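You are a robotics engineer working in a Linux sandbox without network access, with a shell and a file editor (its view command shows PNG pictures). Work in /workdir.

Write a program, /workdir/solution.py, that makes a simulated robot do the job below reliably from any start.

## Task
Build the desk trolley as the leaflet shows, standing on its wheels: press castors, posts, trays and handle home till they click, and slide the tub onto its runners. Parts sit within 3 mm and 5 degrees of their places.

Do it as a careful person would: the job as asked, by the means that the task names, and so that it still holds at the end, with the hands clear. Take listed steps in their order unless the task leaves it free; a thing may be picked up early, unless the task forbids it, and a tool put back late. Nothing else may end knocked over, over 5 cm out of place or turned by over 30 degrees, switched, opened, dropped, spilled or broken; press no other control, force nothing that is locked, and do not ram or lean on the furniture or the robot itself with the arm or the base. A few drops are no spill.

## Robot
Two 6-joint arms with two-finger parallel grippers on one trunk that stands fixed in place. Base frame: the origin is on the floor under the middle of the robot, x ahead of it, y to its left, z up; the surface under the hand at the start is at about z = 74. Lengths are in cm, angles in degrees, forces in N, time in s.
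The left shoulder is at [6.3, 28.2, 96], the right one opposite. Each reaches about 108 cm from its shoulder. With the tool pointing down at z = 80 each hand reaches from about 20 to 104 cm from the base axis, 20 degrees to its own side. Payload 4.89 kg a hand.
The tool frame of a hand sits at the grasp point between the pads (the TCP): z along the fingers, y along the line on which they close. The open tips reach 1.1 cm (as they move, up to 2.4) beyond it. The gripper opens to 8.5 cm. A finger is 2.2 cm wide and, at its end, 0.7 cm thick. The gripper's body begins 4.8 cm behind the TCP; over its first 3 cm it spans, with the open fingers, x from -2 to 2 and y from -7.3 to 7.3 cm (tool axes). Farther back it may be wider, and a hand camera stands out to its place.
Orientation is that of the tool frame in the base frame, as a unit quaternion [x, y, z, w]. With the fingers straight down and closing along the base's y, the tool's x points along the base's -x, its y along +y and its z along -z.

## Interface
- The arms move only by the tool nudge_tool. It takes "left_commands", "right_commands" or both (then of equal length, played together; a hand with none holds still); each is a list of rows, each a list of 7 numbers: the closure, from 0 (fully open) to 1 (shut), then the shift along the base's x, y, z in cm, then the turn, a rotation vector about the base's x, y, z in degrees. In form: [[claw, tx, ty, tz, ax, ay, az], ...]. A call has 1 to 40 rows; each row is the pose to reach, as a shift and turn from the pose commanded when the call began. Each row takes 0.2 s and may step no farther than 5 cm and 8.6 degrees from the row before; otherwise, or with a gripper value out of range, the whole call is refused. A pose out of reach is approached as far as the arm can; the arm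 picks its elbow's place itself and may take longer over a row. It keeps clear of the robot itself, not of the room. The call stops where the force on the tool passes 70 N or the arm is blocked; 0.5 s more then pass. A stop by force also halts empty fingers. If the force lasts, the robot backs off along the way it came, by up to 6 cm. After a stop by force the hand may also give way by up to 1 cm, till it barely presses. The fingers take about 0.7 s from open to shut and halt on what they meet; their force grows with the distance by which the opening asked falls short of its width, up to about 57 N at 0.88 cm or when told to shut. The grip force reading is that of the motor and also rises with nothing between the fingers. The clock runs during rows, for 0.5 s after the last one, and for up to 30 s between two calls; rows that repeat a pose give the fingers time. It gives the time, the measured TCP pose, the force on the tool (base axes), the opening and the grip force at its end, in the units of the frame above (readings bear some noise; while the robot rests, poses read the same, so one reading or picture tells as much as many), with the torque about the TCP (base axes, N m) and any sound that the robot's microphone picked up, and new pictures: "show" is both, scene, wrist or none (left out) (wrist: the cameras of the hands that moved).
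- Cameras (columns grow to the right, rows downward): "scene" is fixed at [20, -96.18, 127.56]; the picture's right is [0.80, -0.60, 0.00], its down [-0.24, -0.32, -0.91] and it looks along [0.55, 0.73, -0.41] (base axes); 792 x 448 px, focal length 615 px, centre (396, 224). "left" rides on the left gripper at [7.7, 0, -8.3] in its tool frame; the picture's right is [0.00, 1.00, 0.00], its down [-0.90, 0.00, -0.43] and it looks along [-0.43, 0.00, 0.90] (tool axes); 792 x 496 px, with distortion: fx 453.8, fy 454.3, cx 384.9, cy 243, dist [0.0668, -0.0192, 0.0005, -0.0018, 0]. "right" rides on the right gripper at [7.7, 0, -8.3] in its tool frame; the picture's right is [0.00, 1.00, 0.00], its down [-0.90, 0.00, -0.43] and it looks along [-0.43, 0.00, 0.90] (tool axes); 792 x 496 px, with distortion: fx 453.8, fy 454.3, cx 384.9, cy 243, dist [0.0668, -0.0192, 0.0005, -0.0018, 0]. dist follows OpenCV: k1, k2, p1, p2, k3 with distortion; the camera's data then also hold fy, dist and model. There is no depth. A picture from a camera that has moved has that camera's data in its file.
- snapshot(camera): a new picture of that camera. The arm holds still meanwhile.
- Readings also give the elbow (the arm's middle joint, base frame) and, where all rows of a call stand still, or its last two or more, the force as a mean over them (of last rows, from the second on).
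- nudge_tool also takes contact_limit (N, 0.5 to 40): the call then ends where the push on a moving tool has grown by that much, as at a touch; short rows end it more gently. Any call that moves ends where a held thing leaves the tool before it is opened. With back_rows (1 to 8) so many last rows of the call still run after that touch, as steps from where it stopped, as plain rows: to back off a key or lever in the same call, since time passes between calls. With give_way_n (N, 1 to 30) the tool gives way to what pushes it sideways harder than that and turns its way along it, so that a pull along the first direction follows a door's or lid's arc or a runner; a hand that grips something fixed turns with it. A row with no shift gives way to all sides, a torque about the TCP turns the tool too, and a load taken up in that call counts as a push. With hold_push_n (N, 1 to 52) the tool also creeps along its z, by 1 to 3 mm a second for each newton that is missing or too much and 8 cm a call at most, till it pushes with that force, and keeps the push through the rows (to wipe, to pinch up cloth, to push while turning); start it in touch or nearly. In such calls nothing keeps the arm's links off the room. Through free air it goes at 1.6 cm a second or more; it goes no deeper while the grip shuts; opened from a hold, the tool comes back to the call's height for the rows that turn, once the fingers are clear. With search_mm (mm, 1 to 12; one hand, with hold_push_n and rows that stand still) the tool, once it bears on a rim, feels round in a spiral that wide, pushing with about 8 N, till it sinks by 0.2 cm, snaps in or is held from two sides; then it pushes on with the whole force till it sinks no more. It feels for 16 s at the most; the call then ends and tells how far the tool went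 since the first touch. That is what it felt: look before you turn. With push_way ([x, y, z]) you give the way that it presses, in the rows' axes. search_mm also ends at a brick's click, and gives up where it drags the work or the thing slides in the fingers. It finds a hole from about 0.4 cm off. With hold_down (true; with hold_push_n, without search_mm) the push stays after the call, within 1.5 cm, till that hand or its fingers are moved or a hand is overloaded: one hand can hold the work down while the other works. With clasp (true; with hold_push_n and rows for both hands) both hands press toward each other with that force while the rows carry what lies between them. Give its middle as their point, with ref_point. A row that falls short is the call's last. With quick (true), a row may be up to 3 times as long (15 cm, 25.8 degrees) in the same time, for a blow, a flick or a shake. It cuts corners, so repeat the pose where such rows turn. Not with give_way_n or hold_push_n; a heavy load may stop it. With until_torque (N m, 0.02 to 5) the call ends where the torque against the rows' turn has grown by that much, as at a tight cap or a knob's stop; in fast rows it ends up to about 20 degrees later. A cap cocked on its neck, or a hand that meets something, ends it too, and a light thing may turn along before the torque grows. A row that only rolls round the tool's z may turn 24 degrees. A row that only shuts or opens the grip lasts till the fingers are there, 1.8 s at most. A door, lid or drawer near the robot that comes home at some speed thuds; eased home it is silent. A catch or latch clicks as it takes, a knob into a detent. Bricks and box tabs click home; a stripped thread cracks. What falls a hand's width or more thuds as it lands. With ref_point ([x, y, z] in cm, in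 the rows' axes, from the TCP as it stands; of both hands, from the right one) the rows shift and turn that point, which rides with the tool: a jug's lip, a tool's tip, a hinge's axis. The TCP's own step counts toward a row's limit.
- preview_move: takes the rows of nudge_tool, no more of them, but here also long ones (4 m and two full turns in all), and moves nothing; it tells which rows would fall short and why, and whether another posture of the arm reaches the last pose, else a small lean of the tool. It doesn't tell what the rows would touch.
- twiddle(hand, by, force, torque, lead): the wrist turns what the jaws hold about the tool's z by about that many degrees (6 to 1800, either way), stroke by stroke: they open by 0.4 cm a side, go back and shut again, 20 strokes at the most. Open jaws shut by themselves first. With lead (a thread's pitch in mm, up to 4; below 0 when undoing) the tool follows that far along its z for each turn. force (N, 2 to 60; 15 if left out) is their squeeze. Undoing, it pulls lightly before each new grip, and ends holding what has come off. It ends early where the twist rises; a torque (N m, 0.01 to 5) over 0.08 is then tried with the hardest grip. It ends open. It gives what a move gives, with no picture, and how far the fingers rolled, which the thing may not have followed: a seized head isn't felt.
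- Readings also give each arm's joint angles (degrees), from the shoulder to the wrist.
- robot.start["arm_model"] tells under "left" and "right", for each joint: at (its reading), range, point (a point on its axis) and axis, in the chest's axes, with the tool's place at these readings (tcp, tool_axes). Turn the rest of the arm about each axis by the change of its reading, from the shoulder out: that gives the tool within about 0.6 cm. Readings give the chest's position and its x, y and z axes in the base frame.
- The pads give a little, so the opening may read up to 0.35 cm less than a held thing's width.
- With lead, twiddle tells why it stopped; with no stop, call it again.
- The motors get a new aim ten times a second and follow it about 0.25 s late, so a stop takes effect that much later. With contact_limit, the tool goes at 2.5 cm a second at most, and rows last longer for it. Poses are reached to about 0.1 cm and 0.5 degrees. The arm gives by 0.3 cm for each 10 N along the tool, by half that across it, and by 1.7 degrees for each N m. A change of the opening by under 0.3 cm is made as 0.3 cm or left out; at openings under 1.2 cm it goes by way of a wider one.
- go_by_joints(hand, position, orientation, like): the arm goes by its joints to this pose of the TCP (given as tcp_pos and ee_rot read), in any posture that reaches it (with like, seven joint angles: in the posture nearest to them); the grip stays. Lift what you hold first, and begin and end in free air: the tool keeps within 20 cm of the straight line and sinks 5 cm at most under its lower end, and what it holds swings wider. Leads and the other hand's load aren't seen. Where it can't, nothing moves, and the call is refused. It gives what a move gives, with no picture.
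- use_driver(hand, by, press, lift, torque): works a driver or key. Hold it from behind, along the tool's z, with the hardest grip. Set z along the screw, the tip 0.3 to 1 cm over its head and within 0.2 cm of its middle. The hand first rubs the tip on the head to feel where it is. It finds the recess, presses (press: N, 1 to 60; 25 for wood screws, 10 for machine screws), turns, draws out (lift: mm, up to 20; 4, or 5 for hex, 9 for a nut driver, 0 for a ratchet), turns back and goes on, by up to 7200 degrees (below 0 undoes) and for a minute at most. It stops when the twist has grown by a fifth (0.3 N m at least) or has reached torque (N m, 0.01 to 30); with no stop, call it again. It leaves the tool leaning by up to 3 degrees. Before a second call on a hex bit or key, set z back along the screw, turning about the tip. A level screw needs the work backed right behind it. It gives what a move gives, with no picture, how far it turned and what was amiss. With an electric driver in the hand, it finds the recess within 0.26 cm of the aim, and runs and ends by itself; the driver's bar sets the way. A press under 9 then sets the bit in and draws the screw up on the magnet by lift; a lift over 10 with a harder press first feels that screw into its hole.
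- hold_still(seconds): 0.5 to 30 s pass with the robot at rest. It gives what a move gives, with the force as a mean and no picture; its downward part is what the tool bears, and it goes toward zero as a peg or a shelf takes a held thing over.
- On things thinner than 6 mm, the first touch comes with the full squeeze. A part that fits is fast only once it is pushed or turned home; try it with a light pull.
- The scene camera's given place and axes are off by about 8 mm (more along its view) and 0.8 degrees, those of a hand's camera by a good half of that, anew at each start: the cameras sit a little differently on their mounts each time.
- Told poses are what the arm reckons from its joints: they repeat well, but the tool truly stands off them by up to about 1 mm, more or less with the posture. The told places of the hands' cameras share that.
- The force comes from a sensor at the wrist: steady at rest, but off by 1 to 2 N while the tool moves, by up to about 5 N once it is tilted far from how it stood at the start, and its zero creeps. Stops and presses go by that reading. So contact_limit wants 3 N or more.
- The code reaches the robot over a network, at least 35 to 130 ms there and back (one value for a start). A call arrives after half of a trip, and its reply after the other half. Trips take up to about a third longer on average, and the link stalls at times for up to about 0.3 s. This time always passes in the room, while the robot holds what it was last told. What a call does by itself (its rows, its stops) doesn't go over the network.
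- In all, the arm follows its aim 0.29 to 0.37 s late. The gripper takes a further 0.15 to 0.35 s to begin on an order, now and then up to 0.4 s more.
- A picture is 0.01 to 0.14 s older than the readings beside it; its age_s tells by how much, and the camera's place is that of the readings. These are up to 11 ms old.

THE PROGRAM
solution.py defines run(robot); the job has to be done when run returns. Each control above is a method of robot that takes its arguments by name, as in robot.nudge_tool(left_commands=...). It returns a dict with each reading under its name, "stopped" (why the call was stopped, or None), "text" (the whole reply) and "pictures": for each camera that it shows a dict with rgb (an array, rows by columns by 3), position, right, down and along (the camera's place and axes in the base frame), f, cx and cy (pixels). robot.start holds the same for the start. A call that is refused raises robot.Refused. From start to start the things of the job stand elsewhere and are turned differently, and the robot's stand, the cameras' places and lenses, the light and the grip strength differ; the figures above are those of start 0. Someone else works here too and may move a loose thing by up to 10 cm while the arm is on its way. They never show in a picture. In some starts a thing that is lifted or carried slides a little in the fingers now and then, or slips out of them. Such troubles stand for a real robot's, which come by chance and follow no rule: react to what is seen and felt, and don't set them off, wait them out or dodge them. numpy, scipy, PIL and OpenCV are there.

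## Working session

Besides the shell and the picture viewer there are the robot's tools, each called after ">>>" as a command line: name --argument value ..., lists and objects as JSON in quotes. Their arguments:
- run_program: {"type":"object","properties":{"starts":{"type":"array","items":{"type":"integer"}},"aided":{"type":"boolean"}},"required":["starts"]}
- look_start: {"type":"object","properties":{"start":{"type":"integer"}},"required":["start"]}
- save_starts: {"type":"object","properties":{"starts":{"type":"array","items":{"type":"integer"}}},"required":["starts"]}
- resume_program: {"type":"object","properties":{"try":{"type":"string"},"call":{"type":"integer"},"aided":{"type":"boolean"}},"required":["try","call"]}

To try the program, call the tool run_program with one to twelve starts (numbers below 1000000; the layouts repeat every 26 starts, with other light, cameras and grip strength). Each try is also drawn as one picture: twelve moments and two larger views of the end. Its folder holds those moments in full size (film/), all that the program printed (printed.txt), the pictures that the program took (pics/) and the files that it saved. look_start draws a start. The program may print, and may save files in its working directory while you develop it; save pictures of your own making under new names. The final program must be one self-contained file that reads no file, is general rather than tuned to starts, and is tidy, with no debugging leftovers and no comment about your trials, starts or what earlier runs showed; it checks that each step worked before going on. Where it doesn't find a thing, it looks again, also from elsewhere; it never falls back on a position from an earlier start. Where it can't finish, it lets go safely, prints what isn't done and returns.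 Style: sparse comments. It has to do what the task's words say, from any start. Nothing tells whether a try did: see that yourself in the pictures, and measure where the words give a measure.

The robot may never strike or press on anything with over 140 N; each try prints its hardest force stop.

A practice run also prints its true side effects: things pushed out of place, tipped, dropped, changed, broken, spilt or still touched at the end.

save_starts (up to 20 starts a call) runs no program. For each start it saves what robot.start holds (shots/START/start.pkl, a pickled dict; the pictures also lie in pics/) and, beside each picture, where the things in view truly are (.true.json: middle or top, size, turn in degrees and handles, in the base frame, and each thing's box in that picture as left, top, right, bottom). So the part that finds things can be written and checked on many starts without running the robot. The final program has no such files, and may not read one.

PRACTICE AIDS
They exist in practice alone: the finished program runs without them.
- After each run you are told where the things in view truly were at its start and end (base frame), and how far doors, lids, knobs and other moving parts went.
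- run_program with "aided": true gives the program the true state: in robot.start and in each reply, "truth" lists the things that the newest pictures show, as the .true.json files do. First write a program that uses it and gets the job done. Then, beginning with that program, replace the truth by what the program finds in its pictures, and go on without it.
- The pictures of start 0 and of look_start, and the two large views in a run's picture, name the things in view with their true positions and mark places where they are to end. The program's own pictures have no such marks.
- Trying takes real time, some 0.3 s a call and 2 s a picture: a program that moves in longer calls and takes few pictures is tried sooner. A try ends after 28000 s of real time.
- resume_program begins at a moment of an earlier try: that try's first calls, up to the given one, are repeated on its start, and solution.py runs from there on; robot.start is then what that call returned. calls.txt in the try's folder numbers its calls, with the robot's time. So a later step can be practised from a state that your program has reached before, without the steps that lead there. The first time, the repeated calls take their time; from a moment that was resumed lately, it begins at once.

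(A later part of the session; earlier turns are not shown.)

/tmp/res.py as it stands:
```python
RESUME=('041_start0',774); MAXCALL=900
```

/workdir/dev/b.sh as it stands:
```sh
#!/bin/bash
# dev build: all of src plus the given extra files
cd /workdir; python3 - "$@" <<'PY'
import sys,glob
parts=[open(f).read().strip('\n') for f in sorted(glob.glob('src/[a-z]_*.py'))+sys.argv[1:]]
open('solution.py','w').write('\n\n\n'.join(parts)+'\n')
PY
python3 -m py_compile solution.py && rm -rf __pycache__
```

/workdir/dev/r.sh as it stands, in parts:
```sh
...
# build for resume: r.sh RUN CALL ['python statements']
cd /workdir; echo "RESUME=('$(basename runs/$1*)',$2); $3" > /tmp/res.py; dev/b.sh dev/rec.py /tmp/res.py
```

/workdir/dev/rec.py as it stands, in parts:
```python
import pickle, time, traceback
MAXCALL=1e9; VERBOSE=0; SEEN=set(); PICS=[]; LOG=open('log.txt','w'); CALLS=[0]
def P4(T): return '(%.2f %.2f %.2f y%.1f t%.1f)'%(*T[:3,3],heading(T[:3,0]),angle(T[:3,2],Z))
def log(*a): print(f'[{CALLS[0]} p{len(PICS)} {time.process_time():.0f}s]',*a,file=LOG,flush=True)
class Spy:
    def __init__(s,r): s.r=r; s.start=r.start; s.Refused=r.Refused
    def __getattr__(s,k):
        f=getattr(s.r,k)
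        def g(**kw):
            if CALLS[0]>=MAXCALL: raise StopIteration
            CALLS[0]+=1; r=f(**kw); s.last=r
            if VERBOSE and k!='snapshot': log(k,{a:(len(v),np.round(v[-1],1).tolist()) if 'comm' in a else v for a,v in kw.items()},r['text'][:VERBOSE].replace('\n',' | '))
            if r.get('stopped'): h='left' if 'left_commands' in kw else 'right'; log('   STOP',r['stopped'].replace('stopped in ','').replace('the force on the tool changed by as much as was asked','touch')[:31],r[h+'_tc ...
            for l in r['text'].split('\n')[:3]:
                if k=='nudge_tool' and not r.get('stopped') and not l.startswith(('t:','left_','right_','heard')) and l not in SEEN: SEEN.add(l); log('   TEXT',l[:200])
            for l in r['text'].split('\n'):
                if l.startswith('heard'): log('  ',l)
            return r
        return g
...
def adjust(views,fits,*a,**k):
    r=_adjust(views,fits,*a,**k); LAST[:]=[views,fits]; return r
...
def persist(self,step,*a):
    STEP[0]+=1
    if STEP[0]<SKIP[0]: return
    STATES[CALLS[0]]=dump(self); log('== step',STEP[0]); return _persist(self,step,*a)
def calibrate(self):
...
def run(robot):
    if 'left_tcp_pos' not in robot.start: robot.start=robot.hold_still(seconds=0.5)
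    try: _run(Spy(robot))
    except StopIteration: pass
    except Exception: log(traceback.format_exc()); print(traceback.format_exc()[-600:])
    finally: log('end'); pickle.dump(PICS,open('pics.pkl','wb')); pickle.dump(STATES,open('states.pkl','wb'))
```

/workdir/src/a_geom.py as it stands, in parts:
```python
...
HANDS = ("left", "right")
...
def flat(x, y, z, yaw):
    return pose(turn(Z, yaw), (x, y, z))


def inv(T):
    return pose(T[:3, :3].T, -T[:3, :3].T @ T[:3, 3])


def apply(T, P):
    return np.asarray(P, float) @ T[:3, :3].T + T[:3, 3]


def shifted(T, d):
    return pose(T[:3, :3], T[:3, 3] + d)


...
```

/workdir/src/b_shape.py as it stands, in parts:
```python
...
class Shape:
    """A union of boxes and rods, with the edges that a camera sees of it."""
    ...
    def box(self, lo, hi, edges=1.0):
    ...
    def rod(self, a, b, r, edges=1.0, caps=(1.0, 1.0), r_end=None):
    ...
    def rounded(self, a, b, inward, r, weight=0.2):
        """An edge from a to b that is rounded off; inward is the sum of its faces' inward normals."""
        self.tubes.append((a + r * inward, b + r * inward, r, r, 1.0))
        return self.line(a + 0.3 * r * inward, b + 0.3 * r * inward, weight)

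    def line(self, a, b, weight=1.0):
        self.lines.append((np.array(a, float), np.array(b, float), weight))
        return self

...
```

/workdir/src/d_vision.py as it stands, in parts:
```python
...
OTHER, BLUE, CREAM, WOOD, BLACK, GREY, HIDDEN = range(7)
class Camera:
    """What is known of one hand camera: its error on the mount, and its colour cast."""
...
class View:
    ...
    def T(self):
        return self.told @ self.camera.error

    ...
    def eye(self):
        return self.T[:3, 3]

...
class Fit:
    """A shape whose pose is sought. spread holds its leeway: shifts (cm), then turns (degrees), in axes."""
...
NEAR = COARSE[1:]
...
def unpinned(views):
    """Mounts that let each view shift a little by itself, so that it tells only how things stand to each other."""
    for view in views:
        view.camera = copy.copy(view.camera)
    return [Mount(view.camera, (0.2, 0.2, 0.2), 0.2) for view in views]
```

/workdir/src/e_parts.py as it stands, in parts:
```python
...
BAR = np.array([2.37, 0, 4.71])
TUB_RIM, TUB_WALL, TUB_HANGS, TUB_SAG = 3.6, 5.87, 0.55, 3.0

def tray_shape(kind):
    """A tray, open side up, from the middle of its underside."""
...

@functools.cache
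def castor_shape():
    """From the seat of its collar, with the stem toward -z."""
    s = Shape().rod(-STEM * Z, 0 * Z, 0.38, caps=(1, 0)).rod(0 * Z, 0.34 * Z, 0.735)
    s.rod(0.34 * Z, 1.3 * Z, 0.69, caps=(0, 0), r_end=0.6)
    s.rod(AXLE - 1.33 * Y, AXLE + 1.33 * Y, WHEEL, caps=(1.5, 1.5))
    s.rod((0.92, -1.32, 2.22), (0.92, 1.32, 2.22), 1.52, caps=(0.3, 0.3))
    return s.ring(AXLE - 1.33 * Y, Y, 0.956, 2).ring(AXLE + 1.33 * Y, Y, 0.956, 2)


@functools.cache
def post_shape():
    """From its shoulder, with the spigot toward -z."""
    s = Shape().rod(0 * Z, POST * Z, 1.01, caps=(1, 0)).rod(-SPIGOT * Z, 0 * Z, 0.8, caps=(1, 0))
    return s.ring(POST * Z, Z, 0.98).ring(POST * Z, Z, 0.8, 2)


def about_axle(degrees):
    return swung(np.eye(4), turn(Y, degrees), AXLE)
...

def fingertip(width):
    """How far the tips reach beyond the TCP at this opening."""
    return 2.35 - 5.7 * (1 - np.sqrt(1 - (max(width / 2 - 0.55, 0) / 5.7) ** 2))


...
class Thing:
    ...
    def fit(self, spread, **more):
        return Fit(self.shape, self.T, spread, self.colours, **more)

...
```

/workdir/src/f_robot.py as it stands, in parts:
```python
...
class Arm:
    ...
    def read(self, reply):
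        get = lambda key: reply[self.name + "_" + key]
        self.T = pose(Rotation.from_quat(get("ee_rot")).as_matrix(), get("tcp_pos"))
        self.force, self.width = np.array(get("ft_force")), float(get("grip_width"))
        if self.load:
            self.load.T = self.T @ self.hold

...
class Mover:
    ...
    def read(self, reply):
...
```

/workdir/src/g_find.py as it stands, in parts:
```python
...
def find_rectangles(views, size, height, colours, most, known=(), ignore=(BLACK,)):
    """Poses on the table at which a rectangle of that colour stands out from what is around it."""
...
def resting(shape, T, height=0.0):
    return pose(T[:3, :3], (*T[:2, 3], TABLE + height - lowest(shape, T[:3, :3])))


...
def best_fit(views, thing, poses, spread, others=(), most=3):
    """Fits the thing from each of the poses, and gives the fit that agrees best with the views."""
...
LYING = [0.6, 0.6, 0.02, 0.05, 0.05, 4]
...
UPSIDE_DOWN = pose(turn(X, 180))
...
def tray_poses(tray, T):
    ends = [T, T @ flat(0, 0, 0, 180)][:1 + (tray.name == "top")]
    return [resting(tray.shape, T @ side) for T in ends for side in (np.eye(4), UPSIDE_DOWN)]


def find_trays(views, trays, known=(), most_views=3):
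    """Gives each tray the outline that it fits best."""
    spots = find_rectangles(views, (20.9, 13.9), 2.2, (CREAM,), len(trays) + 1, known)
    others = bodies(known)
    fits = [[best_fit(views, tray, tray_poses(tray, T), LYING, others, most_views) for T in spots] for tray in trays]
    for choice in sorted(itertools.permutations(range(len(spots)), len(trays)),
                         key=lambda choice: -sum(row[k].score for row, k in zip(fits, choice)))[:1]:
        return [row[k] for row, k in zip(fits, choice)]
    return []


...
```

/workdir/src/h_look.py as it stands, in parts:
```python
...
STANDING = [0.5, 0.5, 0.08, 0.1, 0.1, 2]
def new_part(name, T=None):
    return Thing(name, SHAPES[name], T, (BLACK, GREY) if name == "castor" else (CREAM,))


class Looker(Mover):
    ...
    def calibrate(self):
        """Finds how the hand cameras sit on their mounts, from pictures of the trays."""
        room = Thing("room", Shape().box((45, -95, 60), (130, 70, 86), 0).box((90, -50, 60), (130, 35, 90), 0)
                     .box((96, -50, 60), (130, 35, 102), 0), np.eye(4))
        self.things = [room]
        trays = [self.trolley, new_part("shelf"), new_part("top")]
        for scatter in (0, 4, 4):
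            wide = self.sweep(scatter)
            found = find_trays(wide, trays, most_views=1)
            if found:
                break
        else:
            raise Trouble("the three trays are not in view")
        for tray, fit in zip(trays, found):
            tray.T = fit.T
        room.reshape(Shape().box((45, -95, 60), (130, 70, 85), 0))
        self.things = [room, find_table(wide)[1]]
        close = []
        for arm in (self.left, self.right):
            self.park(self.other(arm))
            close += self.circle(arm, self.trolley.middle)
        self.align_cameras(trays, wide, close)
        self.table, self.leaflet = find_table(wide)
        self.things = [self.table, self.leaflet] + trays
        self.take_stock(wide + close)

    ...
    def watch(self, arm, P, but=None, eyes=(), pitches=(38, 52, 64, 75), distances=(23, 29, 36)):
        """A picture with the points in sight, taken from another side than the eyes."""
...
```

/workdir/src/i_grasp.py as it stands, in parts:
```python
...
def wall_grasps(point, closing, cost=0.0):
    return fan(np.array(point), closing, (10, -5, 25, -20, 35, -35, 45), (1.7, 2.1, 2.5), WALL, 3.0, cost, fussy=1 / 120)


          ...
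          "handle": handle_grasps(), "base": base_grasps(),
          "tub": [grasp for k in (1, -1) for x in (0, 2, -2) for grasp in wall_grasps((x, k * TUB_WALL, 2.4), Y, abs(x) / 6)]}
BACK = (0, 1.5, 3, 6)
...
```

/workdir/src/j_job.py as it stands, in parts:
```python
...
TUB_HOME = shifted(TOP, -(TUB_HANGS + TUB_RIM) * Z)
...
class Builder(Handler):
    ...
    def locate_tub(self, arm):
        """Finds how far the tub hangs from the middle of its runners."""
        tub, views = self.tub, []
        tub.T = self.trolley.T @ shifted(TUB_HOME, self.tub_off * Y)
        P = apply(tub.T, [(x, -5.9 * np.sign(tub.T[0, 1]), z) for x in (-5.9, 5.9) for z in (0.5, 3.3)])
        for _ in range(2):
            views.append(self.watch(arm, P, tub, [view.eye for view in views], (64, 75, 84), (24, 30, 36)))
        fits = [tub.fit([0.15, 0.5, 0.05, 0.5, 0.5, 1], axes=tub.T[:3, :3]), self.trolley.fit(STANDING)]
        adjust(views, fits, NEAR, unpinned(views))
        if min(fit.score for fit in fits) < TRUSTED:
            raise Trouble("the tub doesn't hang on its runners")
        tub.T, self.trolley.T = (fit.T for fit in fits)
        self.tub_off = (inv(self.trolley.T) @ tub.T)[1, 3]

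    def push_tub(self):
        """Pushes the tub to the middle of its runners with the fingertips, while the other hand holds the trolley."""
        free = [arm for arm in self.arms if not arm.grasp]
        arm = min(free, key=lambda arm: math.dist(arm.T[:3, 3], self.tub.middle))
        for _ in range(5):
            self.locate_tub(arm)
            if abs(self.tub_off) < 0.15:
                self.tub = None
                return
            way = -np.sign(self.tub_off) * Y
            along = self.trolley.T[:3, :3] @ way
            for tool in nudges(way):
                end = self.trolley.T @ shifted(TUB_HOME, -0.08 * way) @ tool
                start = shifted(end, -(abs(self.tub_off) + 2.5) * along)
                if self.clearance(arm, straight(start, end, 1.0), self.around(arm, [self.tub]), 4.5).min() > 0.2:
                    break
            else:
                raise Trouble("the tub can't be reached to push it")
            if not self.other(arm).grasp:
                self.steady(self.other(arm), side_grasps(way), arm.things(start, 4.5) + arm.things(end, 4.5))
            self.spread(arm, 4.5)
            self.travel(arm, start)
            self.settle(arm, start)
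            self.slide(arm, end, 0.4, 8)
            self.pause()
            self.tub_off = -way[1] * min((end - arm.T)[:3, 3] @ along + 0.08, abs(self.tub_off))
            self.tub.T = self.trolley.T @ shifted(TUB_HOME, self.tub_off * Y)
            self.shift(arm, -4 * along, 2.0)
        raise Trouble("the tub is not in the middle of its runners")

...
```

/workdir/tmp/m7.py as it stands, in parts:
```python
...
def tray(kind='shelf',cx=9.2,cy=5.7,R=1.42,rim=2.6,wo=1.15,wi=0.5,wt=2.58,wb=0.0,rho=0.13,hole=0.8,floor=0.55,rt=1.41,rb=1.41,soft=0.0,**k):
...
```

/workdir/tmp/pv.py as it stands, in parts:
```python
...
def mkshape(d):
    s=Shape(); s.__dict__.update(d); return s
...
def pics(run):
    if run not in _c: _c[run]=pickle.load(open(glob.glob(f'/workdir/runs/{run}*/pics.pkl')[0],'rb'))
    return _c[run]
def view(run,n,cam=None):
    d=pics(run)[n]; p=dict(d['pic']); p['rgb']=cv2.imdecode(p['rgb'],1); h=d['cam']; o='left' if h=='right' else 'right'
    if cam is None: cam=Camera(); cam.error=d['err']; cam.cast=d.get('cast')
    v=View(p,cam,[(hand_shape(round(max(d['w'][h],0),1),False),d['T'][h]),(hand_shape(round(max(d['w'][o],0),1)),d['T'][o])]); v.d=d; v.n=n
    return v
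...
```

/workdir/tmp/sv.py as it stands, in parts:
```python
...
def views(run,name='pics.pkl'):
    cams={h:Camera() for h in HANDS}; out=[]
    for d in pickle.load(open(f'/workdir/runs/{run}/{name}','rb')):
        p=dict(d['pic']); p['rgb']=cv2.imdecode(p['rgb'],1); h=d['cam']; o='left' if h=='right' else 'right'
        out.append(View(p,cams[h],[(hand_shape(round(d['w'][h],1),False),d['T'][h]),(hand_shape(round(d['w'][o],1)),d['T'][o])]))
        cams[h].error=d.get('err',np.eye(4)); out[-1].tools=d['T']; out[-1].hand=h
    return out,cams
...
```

View /workdir/tmp/a.png

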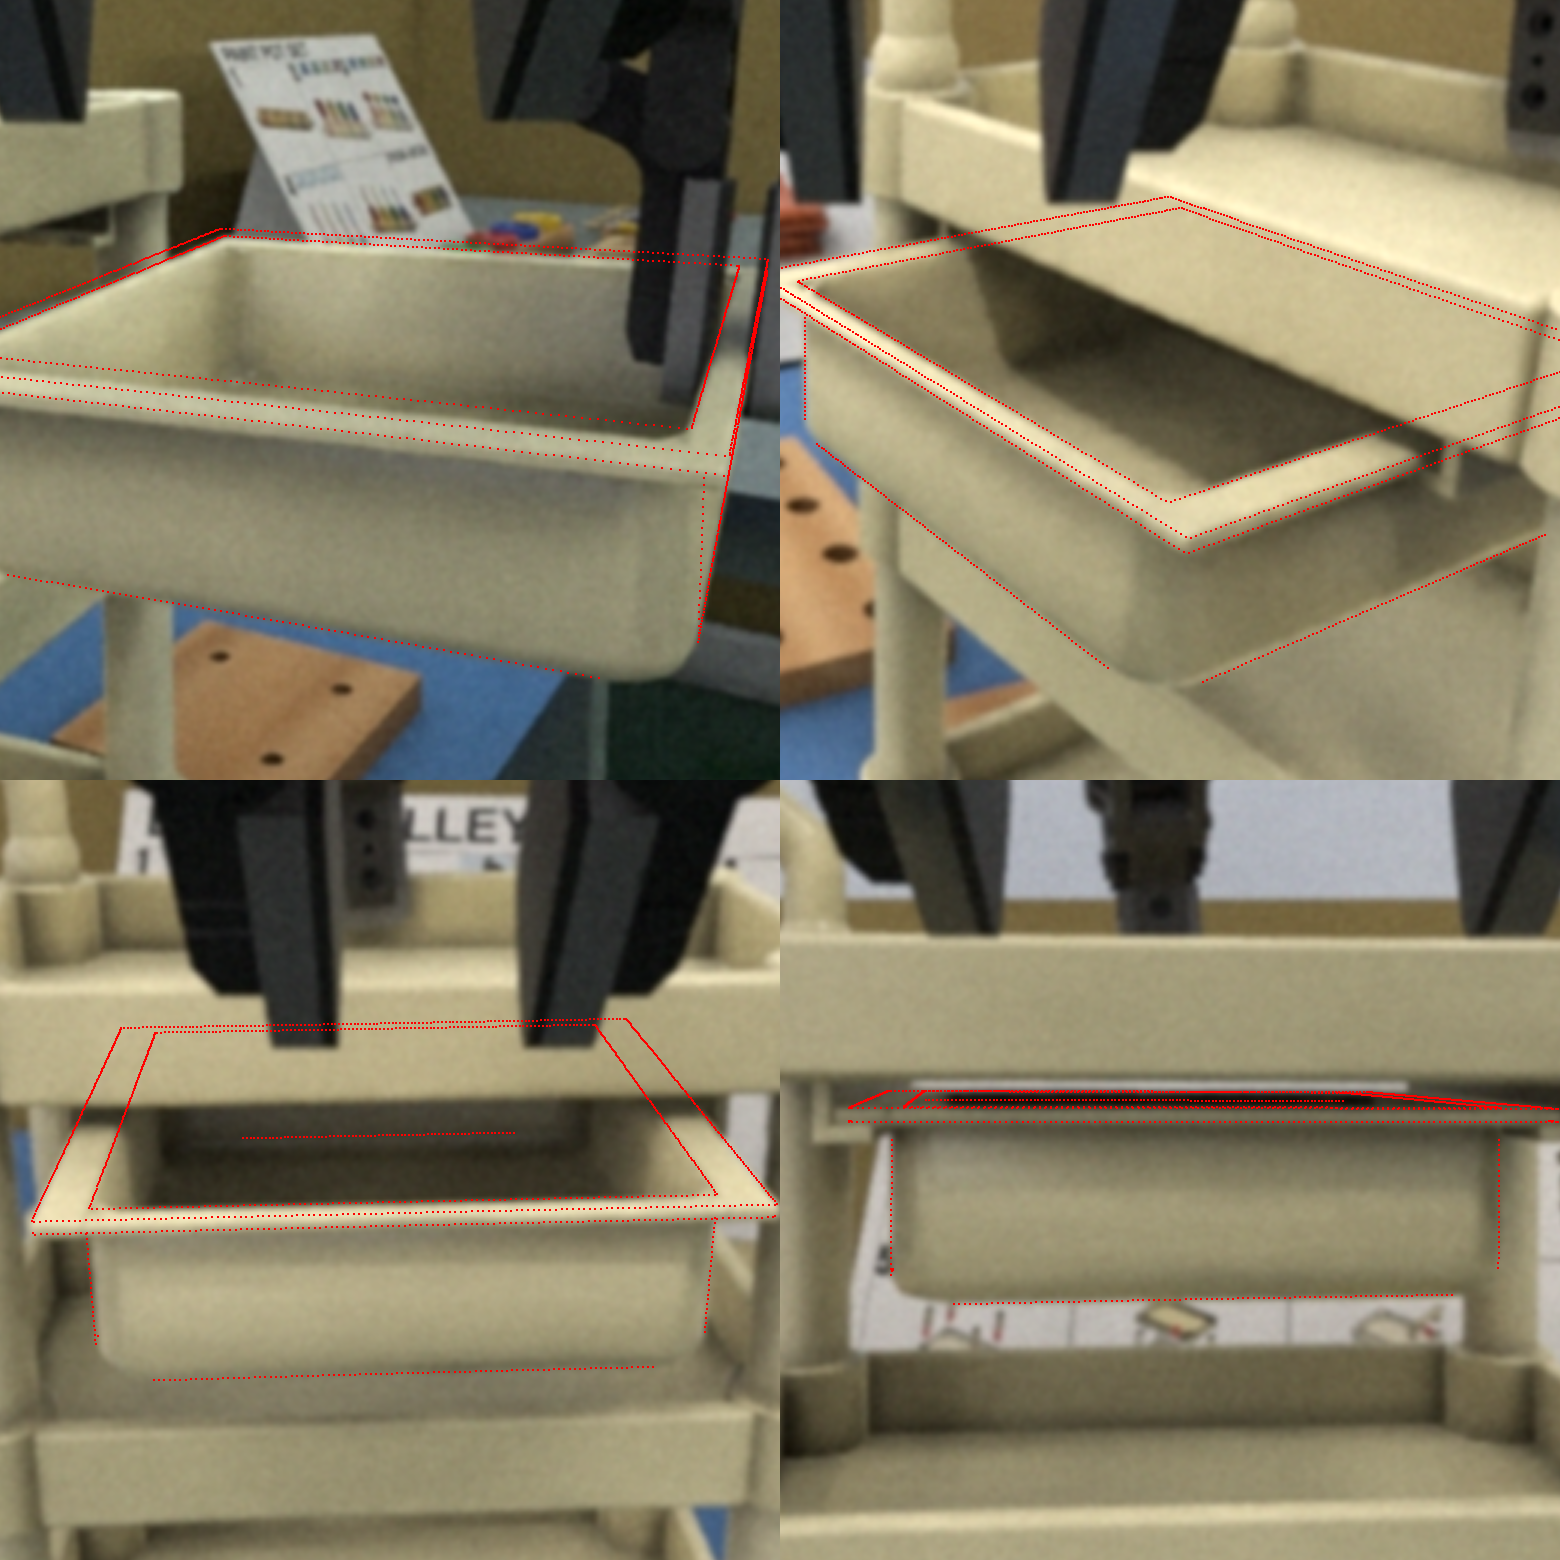

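```bash
cd /workdir && python3 - <<'EOF'
p='src/e_parts.py'; s=open(p).read()
a=s.index('@functools.cache\ndef tub_shape'); b=s.index('def fingertip')
s=s[:a]+'''@functools.cache
def tub_shape():
    """From the middle of its underside; the flanges toward +-x ride on the runners."""
    s, under = Shape().box((-5.5, -5.4, 0.03), (5.5, 5.4, 0.85), 0), TUB_RIM - 0.22
    for k in (-1, 1):
        s.box((k * 6.61, -6.2, under), (k * 5.69, 6.2, TUB_RIM), 0).box((-6.61, k * 6.2, under), (6.61, k * 5.67, TUB_RIM), 0)
        s.box((k * 5.88, -4.7, 0.4), (k * 5.6, 4.7, under), 0).box((-4.8, k * 5.8, 0.4), (4.8, k * 5.55, under), 0)
        for x, y, z in ((6.61, 6.2, TUB_RIM), (6.61, 6.2, under), (5.69, 5.67, TUB_RIM)):
            s.line((k * x, -y, z), (k * x, y, z)).line((-x, k * y, z), (x, k * y, z))
        s.rounded(k * 5.9 * X - 4.7 * Y, k * 5.9 * X + 4.7 * Y, Z - k * X, 0.4, 0)
        s.rounded(k * TUB_WALL * Y - 4.8 * X, k * TUB_WALL * Y + 4.8 * X, Z - k * Y, 0.4, 0)
        for corner in np.array([(4.8 * k, -4.72, 0), (4.8 * k, 4.72, 0)]):
            s.rod(corner + 0.4 * Z, corner + 3 * Z, 1.1, caps=(0, 0))
            s.box(corner - 1.15 * np.sign(corner) + 0.3 * Z, corner + 0.72 * np.sign(corner) + 3.05 * Z, 0)
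    return s


'''+s[b:]
s=s.replace("TUB_RIM, TUB_WALL, TUB_HANGS, TUB_SAG = 3.6, 5.87, 0.55, 3.0","TUB_RIM, TUB_WALL, TUB_HANGS, TUB_SAG = 3.6, 5.82, 0.55, 3.0")
open(p,'w').write(s)
p='src/i_grasp.py'; s=open(p).read()
s=s.replace("wall_grasps((x, k * TUB_WALL, 2.4), Y, abs(x) / 6)","wall_grasps((x, k * 5.9, 2.4), Y, abs(x) / 6)")
open(p,'w').write(s)
p='src/j_job.py'; s=open(p).read()
s=s.replace('''        P = apply(tub.T, [(x, -5.9 * np.sign(tub.T[0, 1]), z) for x in (-5.9, 5.9) for z in (0.5, 3.3)])
        for _ in range(2):
            views.append(self.watch(arm, P, tub, [view.eye for view in views], (64, 75, 84), (24, 30, 36)))
''','''        front = -5.9 * np.sign(tub.T[0, 1])
        P, ahead = apply(tub.T, [(x, front, z) for x in (-5.9, 5.9) for z in (0.5, 3.3)]), apply(tub.T, 6 * front * Y)
        for _ in range(2):
            views.append(self.watch(arm, P, tub, [ahead] + [view.eye for view in views], (64, 75, 84), (24, 30, 36)))
''')
s=s.replace("if abs(self.tub_off) < 0.15:","if abs(self.tub_off) < 0.24:")
s=s.replace("shifted(TUB_HOME, -0.08 * way)","shifted(TUB_HOME, -0.05 * way)").replace("@ along + 0.08,","@ along + 0.05,")
open(p,'w').write(s)
p='dev/rec.py'; s=open(p).read()
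s=s.replace("MAXCALL=1e9;","MAXCALL=MAXSTEP=1e9;").replace("log('== step',STEP[0]); return _persist","log('== step',STEP[0],'wall %.0f'%(time.time()-T0))\n    if STEP[0]>MAXSTEP: raise Done\n    return _persist")
s=s.replace("raise StopIteration","raise Done").replace("except StopIteration","except Done").replace("class Spy:","class Done(BaseException): pass\nT0=time.time()\nclass Spy:")
open(p,'w').write(s)
EOF
cd tmp; cat > m10.py <<'EOF'
from pv import *
for ns in ((8,9),(10,11),(24,25),(10,),(24,),(25,)):
    v=[view('042',n) for n in ns]; (s1,T1,_),(s2,T2,_)=v[0].d['fits'][-2:]
    T1=T2@shifted(TUB_HOME,(5.2 if ns[0]==8 else 0.05)*Y)
    f=[Fit(tub_shape(),T1,[0.15, 0.5, 0.05, 0.5, 0.5, 1], axes=T1[:3,:3]),Fit(mkshape(s2),T2,STANDING)]
    adjust(v,f,NEAR,unpinned(v)); print(ns,P4(inv(f[1].T@TUB_HOME)@f[0].T),[round(k.score,2) for k in f],f[0].error[:3])
EOF
python3 m10.py; cd ..; echo "MAXSTEP=0" > /tmp/res.py; dev/b.sh dev/rec.py /tmp/res.py
```

```text
(8, 9) (0.09 5.15 -0.04 y-0.2 t0.2) [np.float64(0.61), np.float64(0.57)] [0.136 0.105 0.041]
(10, 11) (-0.01 0.02 -0.01 y0.1 t0.3) [np.float64(0.66), np.float64(0.61)] [0.136 0.107 0.041]
(24, 25) (-0.04 -0.05 -0.08 y0.3 t0.6) [np.float64(0.74), np.float64(0.55)] [0.141 0.107 0.044]
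(10,) (0.05 -0.21 -0.02 y0.5 t0.3) [np.float64(0.69), np.float64(0.66)] [0.199 0.124 0.042]
(24,) (-0.05 -0.26 -0.03 y-0.1 t0.2) [np.float64(0.7), np.float64(0.53)] [0.197 0.122 0.047]
(25,) (0.20 0.04 -0.06 y-0.1 t0.4) [np.float64(0.82), np.float64(0.56)] [0.187 0.123 0.046]
```

>>> run_program --starts '[1,2,7,10]'

```text
start 1: the program ran to its end; ended at 77 s after 51 calls; force stops 0; side effects: none; picture: runs/043_start1/film.png
truly, at the start (base frame, cm): desk trolley base middle [86.5, -11.5, 75.3], turned -90.0 degrees; small hanging tub middle [78.9, -60.9, 75.8], turned 1.0 degrees; small castor middle [74.2, -17.1, 74.7], turned -139.0 degrees; small castor middle [82.9, -43.4, 74.7], turned -149.0 degrees; small castor middle [70.7, -10.1, 74.7], turned 41.0 degrees; short post middle [72.2, 31.8, 79.5], turned -80.0 degrees; short post middle [73.0, 26.9, 79.5], turned -80.0 degrees; short post middle [73.9, 22.0, 79.5], turned -80.0 degrees; short post middle [74.7, 17.0, 79.5], turned -80.0 degrees; desk trolley shelf middle [95.5, 31.6, 75.3], turned -105.0 degrees; desk trolley top middle [97.8, -44.2, 75.8], turned -81.0 degrees; small push handle middle [99.2, -0.3, 75.7], turned 176.0 degrees; short post middle [77.5, 32.7, 79.5], turned -80.0 degrees; short post middle [78.3, 27.8, 79.5], turned -80.0 degrees; short post middle [79.2, 22.9, 79.5], turned -80.0 degrees; short post middle [80.0, 18.0, 79.5], turned -80.0 degrees
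truly, at the end (base frame, cm): desk trolley base middle [86.5, -11.5, 75.3], turned -90.0 degrees; small hanging tub middle [78.9, -60.9, 75.8], turned 1.0 degrees; small castor middle [74.2, -17.1, 74.7], turned -139.0 degrees; small castor middle [70.7, -10.1, 74.7], turned 41.0 degrees; short post middle [72.2, 31.8, 79.5], turned -80.0 degrees; short post middle [73.0, 26.9, 79.5], turned -80.0 degrees; short post middle [73.9, 22.0, 79.5], turned -80.0 degrees; short post middle [74.7, 17.0, 79.5], turned -80.0 degrees; desk trolley shelf middle [95.5, 31.6, 75.3], turned -105.0 degrees; desk trolley top middle [97.8, -44.2, 75.8], turned -81.0 degrees; small push handle middle [99.2, -0.3, 75.7], turned 176.0 degrees; short post middle [77.5, 32.7, 79.5], turned -80.0 degrees; short post middle [78.3, 27.8, 79.5], turned -80.0 degrees; short post middle [79.2, 22.9, 79.5], turned -80.0 degrees; short post middle [80.0, 18.0, 79.5], turned -80.0 degrees; post block middle [76.1, 24.9, 74.9], turned -80.0 degrees

start 2: the program ran to its end; ended at 78 s after 53 calls; force stops 0; side effects: none; picture: runs/043_start2/film.png
truly, at the start (base frame, cm): desk trolley base middle [86.5, -21.5, 75.3], turned -90.0 degrees; small hanging tub middle [73.9, -60.9, 75.8], turned 111.0 degrees; small castor middle [85.5, -45.8, 74.7], turned 86.0 degrees; small castor middle [72.9, -15.9, 74.7], turned -122.0 degrees; small castor middle [68.6, -31.7, 74.7], turned 49.0 degrees; short post middle [70.9, 20.6, 79.5], turned -95.0 degrees; short post middle [70.4, 15.6, 79.5], turned -95.0 degrees; short post middle [70.0, 10.7, 79.5], turned -95.0 degrees; short post middle [69.5, 5.7, 79.5], turned -95.0 degrees; desk trolley shelf middle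 [93.0, 21.5, 75.3], turned -101.0 degrees; desk trolley top middle [95.1, -52.9, 75.8], turned 90.0 degrees; small push handle middle [79.9, -4.2, 76.0], turned 110.0 degrees; short post middle [76.2, 20.1, 79.5], turned -95.0 degrees; short post middle [75.8, 15.2, 79.5], turned -95.0 degrees; short post middle [75.4, 10.2, 79.5], turned -95.0 degrees; short post middle [74.9, 5.2, 79.5], turned -95.0 degrees
truly, at the end (base frame, cm): desk trolley base middle [86.5, -21.5, 75.3], turned -90.0 degrees; small hanging tub middle [73.9, -60.9, 75.8], turned 111.0 degrees; small castor middle [85.5, -45.8, 74.7], turned 86.0 degrees; small castor middle [72.9, -15.9, 74.7], turned -122.0 degrees; small castor middle [68.6, -31.7, 74.7], turned 49.0 degrees; small castor middle [99.3, -23.5, 74.7], turned 173.0 degrees; short post middle [70.9, 20.6, 79.5], turned -95.0 degrees; short post middle [70.4, 15.6, 79.5], turned -95.0 degrees; short post middle [70.0, 10.7, 79.5], turned -95.0 degrees; short post middle [69.5, 5.7, 79.5], turned -95.0 degrees; desk trolley shelf middle [93.0, 21.5, 75.3], turned -101.0 degrees; desk trolley top middle [95.1, -52.9, 75.8], turned 90.0 degrees; small push handle middle [79.9, -4.2, 76.0], turned 110.0 degrees; short post middle [76.2, 20.1, 79.5], turned -95.0 degrees; short post middle [75.8, 15.2, 79.5], turned -95.0 degrees; short post middle [75.4, 10.2, 79.5], turned -95.0 degrees

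start 7: the program ran to its end; ended at 86 s after 55 calls; force stops 0; side effects: none; picture: runs/043_start7/film.png
truly, at the start (base frame, cm): desk trolley base middle [81.5, -6.5, 75.3], turned -90.0 degrees; small hanging tub middle [70.2, -48.2, 75.8], turned 65.0 degrees; small castor middle [66.2, -1.3, 74.7], turned -55.0 degrees; small castor middle [68.6, 4.2, 74.6], turned 99.0 degrees; small castor middle [78.3, -23.9, 74.7], turned 96.0 degrees; small castor middle [92.6, -6.7, 75.3], turned -164.0 degrees; short post middle [63.7, 35.4, 79.5], turned -85.0 degrees; short post middle [64.2, 30.5, 79.5], turned -85.0 degrees; short post middle [64.6, 25.5, 79.5], turned -85.0 degrees; short post middle [65.1, 20.5, 79.5], turned -85.0 degrees; desk trolley shelf middle [99.2, 21.8, 75.3], turned -5.0 degrees; desk trolley top middle [89.0, -39.6, 75.8], turned -86.0 degrees; small push handle middle [82.2, 14.8, 75.9], turned -168.0 degrees; short post middle [69.1, 35.9, 79.5], turned -85.0 degrees; short post middle [69.6, 30.9, 79.5], turned -85.0 degrees; short post middle [70.0, 26.0, 79.5], turned -85.0 degrees
truly, at the end (base frame, cm): desk trolley base middle [81.5, -6.5, 75.3], turned -90.0 degrees; small hanging tub middle [70.2, -48.2, 75.8], turned 65.0 degrees; small castor middle [68.6, 4.2, 74.6], turned 99.0 degrees; small castor middle [78.3, -23.9, 74.7], turned 96.0 degrees; small castor middle [92.6, -6.7, 75.3], turned -164.0 degrees; short post middle [63.7, 35.4, 79.5], turned -85.0 degrees; short post middle [64.2, 30.5, 79.5], turned -85.0 degrees; short post middle [64.6, 25.5, 79.5], turned -85.0 degrees; short post middle [65.1, 20.5, 79.5], turned -85.0 degrees; desk trolley shelf middle [99.2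, 21.8, 75.3], turned -5.0 degrees; desk trolley top middle [89.0, -39.6, 75.8], turned -86.0 degrees; small push handle middle [82.2, 14.8, 75.9], turned -168.0 degrees; short post middle [69.1, 35.9, 79.5], turned -85.0 degrees; short post middle [69.6, 30.9, 79.5], turned -85.0 degrees; short post middle [70.0, 26.0, 79.5], turned -85.0 degrees; short post middle [70.5, 21.0, 79.5], turned -85.0 degrees

start 10: the program ran to its end; ended at 83 s after 55 calls; force stops 0; side effects: none; picture: runs/043_start10/film.png
truly, at the start (base frame, cm): desk trolley base middle [86.5, -6.5, 75.3], turned -90.0 degrees; small hanging tub middle [81.7, -48.5, 75.8], turned -90.0 degrees; small castor middle [87.4, -25.9, 74.7], turned -66.0 degrees; small castor middle [69.5, -3.3, 74.7], turned -34.0 degrees; small castor middle [90.9, -21.0, 74.6], turned 65.0 degrees; short post middle [71.1, 39.0, 79.5], turned -98.0 degrees; short post middle [70.3, 34.0, 79.5], turned -98.0 degrees; short post middle [69.6, 29.1, 79.5], turned -98.0 degrees; short post middle [68.9, 24.1, 79.5], turned -98.0 degrees; desk trolley shelf middle [101.3, 36.0, 75.3], turned -42.0 degrees; desk trolley top middle [107.9, -40.6, 75.8], turned -175.0 degrees; small push handle middle [87.7, 10.2, 78.3], turned -106.0 degrees; short post middle [76.4, 38.2, 79.5], turned -98.0 degrees; short post middle [75.7, 33.2, 79.5], turned -98.0 degrees; short post middle [75.0, 28.3, 79.5], turned -98.0 degrees; short post middle [74.3, 23.4, 79.5], turned -98.0 degrees
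truly, at the end (base frame, cm): desk trolley base middle [86.5, -6.5, 75.3], turned -90.0 degrees; small hanging tub middle [81.7, -48.5, 75.8], turned -90.0 degrees; small castor middle [87.4, -25.9, 74.7], turned -66.0 degrees; small castor middle [90.9, -21.0, 74.6], turned 65.0 degrees; short post middle [71.1, 39.0, 79.5], turned -98.0 degrees; short post middle [70.3, 34.0, 79.5], turned -98.0 degrees; short post middle [69.6, 29.1, 79.5], turned -98.0 degrees; short post middle [68.9, 24.1, 79.5], turned -98.0 degrees; desk trolley shelf middle [101.3, 36.0, 75.3], turned -42.0 degrees; desk trolley top middle [107.9, -40.6, 75.8], turned -175.0 degrees; small push handle middle [87.7, 10.2, 78.3], turned -106.0 degrees; short post middle [76.4, 38.2, 79.5], turned -98.0 degrees; short post middle [75.7, 33.2, 79.5], turned -98.0 degrees; short post middle [75.0, 28.3, 79.5], turned -98.0 degrees; short post middle [74.3, 23.4, 79.5], turned -98.0 degrees; small castor wheel middle [88.9, -19.3, 75.9], turned to 0.6 degrees (shut 0.0, open 360.0)
truly, parts that move: small castor wheel turns from 0 (shut) to 360 (open) degrees: -1 at the start, -1 to 0.6 on the way, 0.6 at the end; small castor hood turns from 0 (shut) to 360 (open) degrees: 0 at the start, -0.7 to 0 on the way, -0.7 at the end; small castor wheel turns from 0 (shut) to 360 (open) degrees: -1 at the start, -1 to -1 on the way, -1 at the end; small castor wheel turns from 0 (shut) to 360 (open) degrees: 0.6 at the start, 0.6 to 0.6 on the way, 0.6 at the end
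```

```bash
cd /workdir; for d in runs/043_*; do echo $d; cut -c1-700 $d/log.txt; done
```

```text
runs/043_start1
[51 p24 26s]    take_stock -> base(95.50 31.54 76.59 y74.6 t179.9) shelf(86.46 -11.47 76.65 y90.0 t180.0) top(97.80 -44.14 75.14 y-80.8 t0.0) tub(78.87 -60.82 73.98 y1.1 t0.0) handle(101.73 -0.45 76.66 y176.0 t134.1) castor(70.87 -9.86 75.20 y44.1 t51.9) castor(73.81 -17.38 74.76 y53.6 t83.9) castor(84.37 -47.03 75.07 y49.7 t53.1) castor(82.59 -43.53 75.02 y-152.4 t50.4) 3 8
[51 p24 26s] == step 1 wall 118
[51 p24 26s] end
runs/043_start10
[55 p26 26s]    take_stock -> base(86.48 -6.51 76.55 y90.0 t179.9) shelf(101.20 36.02 73.97 y137.6 t0.0) top(107.85 -40.59 75.10 y-175.1 t0.0) tub(81.64 -48.52 73.97 y90.3 t0.0) handle(88.06 11.48 75.88 y-105.9 t0.2) castor(90.51 -20.91 74.72 y62.7 t65.7) castor(87.34 -25.96 75.33 y-66.9 t57.3) castor(69.72 -3.49 74.93 y-33.0 t51.6) castor(98.57 -28.31 75.02 y3.2 t87.7) 3 8
[55 p26 26s] == step 1 wall 122
[55 p26 26s] end
runs/043_start2
[53 p25 26s]    take_stock -> base(86.50 -21.51 76.60 y90.0 t179.9) shelf(93.05 21.55 74.03 y78.7 t0.0) top(95.14 -52.92 75.12 y89.9 t0.0) tub(73.93 -60.91 73.98 y110.5 t0.0) handle(80.75 -6.81 75.57 y109.9 t50.7) castor(85.56 -45.47 75.02 y85.2 t51.2) castor(68.78 -31.43 74.96 y49.6 t51.1) castor(72.70 -16.17 75.10 y-123.1 t54.0) castor(98.93 -23.46 74.95 y173.1 t49.8) 3 8
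[53 p25 26s] == step 1 wall 121
[53 p25 26s] end
runs/043_start7
[55 p26 27s]    take_stock -> base(81.49 -6.46 76.60 y90.0 t180.0) shelf(89.03 -39.41 76.65 y94.1 t180.0) top(98.91 21.86 75.07 y175.1 t0.0) tub(70.28 -48.13 73.97 y65.1 t0.0) handle(84.82 15.44 75.24 y-167.6 t102.0) castor(78.20 -23.33 75.18 y94.1 t50.6) castor(66.33 -1.54 74.99 y-56.8 t51.2) castor(92.51 -6.20 75.38 y-163.5 t89.5) castor(68.93 4.36 74.60 y100.7 t67.6) 3 8
[55 p26 27s] == step 1 wall 124
[55 p26 27s] end
```

```bash
cd /workdir
cd tmp && cat > s1.py <<'EOF'
from pv import *
import time
def views(run,cal):
    n=len(pics(run)); cams={h:Camera() for h in HANDS}
    vs=[view(run,k,cams[pics(run)[k]['cam']]) for k in range(n)]
    st=list(pickle.load(open(glob.glob(f'/workdir/runs/{run}*/states.pkl')[0],'rb')).values())[0]
    if cal:
        for h,a in zip(HANDS,st['arms']): cams[h].error=a[0]
    return vs,cams
if __name__=='__main__':
  for run in sys.argv[1:]:
    for cal,most,spread in ((0,1,LYING),(0,1,[.6,.6,.8,.05,.05,4]),(1,3,LYING)):
        vs,cams=views(run,cal); wide=vs[:12]
        trays=[Thing('base',tray_shape('base')),new_part('shelf'),new_part('top')]
        t=time.process_time()
        spots=find_rectangles(wide,(20.9,13.9),2.2,(CREAM,),4)
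        print(run,cal,[c.error[:3,3].round(2) for c in cams.values()])
        for T in spots:
            print('  ',T[:2,3].round(0),' | '.join(tray.name+' '+' '.join('%.2f'%best_fit(wide,tray,[P],spread,(),most).score for P in tray_poses(tray,T)) for tray in trays))
EOF
python3 s1.py 043_start1 043_start7
```

```text
043_start1 0 [array([0., 0., 0.]), array([0., 0., 0.])]
   [95. 31.] base 0.37 0.48 | shelf 0.50 0.50 | top 0.38 0.37 0.37 0.38
   [ 86. -12.] base 0.35 0.50 | shelf 0.32 0.58 | top 0.38 0.41 0.37 0.41
   [ 98. -45.] base 0.58 0.52 | shelf 0.56 0.63 | top 0.51 0.47 0.62 0.47
   [ 76. -62.] base 0.23 0.22 | shelf 0.26 0.28 | top 0.26 0.23 0.24 0.23
043_start1 0 [array([0., 0., 0.]), array([0., 0., 0.])]
   [95. 31.] base 0.88 0.66 | shelf 0.88 0.69 | top 0.86 0.55 0.86 0.55
   [ 86. -12.] base 0.44 0.83 | shelf 0.44 0.69 | top 0.45 0.48 0.45 0.48
   [ 98. -45.] base 0.70 0.62 | shelf 0.70 0.70 | top 0.67 0.53 0.81 0.54
   [ 76. -62.] base 0.22 0.22 | shelf 0.27 0.28 | top 0.26 0.24 0.23 0.25
043_start1 1 [array([-0.31,  0.28, -0.83]), array([ 0.66, -0.02,  0.59])]
   [ 86. -12.] base 0.46 0.83 | shelf 0.46 0.68 | top 0.36 0.48 0.35 0.48
   [95. 32.] base 0.42 0.66 | shelf 0.87 0.67 | top 0.46 0.54 0.46 0.54
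   [ 98. -44.] base 0.65 0.39 | shelf 0.46 0.47 | top 0.64 0.37 0.81 0.37
   [ 76. -61.] base 0.26 0.20 | shelf 0.20 0.23 | top 0.28 0.19 0.27 0.18
043_start7 0 [array([0., 0., 0.]), array([0., 0., 0.])]
   [99. 22.] base 0.50 0.55 | shelf 0.58 0.57 | top 0.60 0.50 0.49 0.50
   [81. -6.] base 0.34 0.55 | shelf 0.40 0.51 | top 0.36 0.36 0.33 0.36
   [ 89. -39.] base 0.42 0.34 | shelf 0.44 0.47 | top 0.40 0.34 0.44 0.34
   [ 69. -50.] base 0.23 0.24 | shelf 0.26 0.25 | top 0.27 0.19 0.24 0.19
043_start7 0 [array([0., 0., 0.]), array([0., 0., 0.])]
   [99. 22.] base 0.87 0.72 | shelf 0.87 0.70 | top 0.85 0.59 0.85 0.59
   [81. -6.] base 0.46 0.82 | shelf 0.46 0.66 | top 0.47 0.46 0.43 0.46
   [ 89. -39.] base 0.64 0.48 | shelf 0.64 0.57 | top 0.60 0.41 0.73 0.41
   [ 69. -50.] base 0.23 0.28 | shelf 0.26 0.34 | top 0.27 0.25 0.28 0.25
043_start7 1 [array([-0.09,  0.29, -0.87]), array([-0.27,  0.36,  0.99])]
   [82. -6.] base 0.49 0.85 | shelf 0.47 0.70 | top 0.43 0.50 0.43 0.50
   [99. 22.] base 0.48 0.68 | shelf 0.83 0.67 | top 0.53 0.56 0.52 0.56
   [ 89. -39.] base 0.63 0.40 | shelf 0.44 0.47 | top 0.61 0.35 0.76 0.35
   [ 74. -50.] base 0.21 0.23 | shelf 0.24 0.25 | top 0.22 0.20 0.20 0.19
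```

```bash
cd /workdir && python3 - <<'EOF'
p='src/g_find.py'; s=open(p).read()
s=s.replace('''    ends = [T, T @ flat(0, 0, 0, 180)][:1 + (tray.name == "top")]
    return [resting(tray.shape, T @ side) for T in ends for side in (np.eye(4), UPSIDE_DOWN)]
''','''    ends = [T, T @ flat(0, 0, 0, 180)][:1 + (tray.name == "top")]
    return [resting(tray.shape, T @ side) for T in ends for side in (UPSIDE_DOWN, np.eye(4))[:1 + (tray.name != "base")]]
''')
s=s.replace("def find_trays(views, trays, known=(), most_views=3):","def find_trays(views, trays, known=(), spread=LYING, most_views=3):")
s=s.replace("tray_poses(tray, T), LYING, others, most_views)","tray_poses(tray, T), spread, others, most_views)")
open(p,'w').write(s)
p='src/h_look.py'; s=open(p).read()
s=s.replace("found = find_trays(wide, trays, most_views=1)","found = find_trays(wide, trays, (), [0.6, 0.6, 0.8, 0.05, 0.05, 4], 1)")
s=s.replace('''            tray.T = fit.T
        room.reshape''','''            tray.T = resting(tray.shape, fit.T)
        room.reshape''')
s=s.replace("self.things = [self.table, self.leaflet] + trays\n","self.things = [self.table, self.leaflet, self.trolley]\n")
open(p,'w').write(s)
EOF
echo "MAXSTEP=0" > /tmp/res.py; dev/b.sh dev/rec.py /tmp/res.py
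```

```text
(no output)
```

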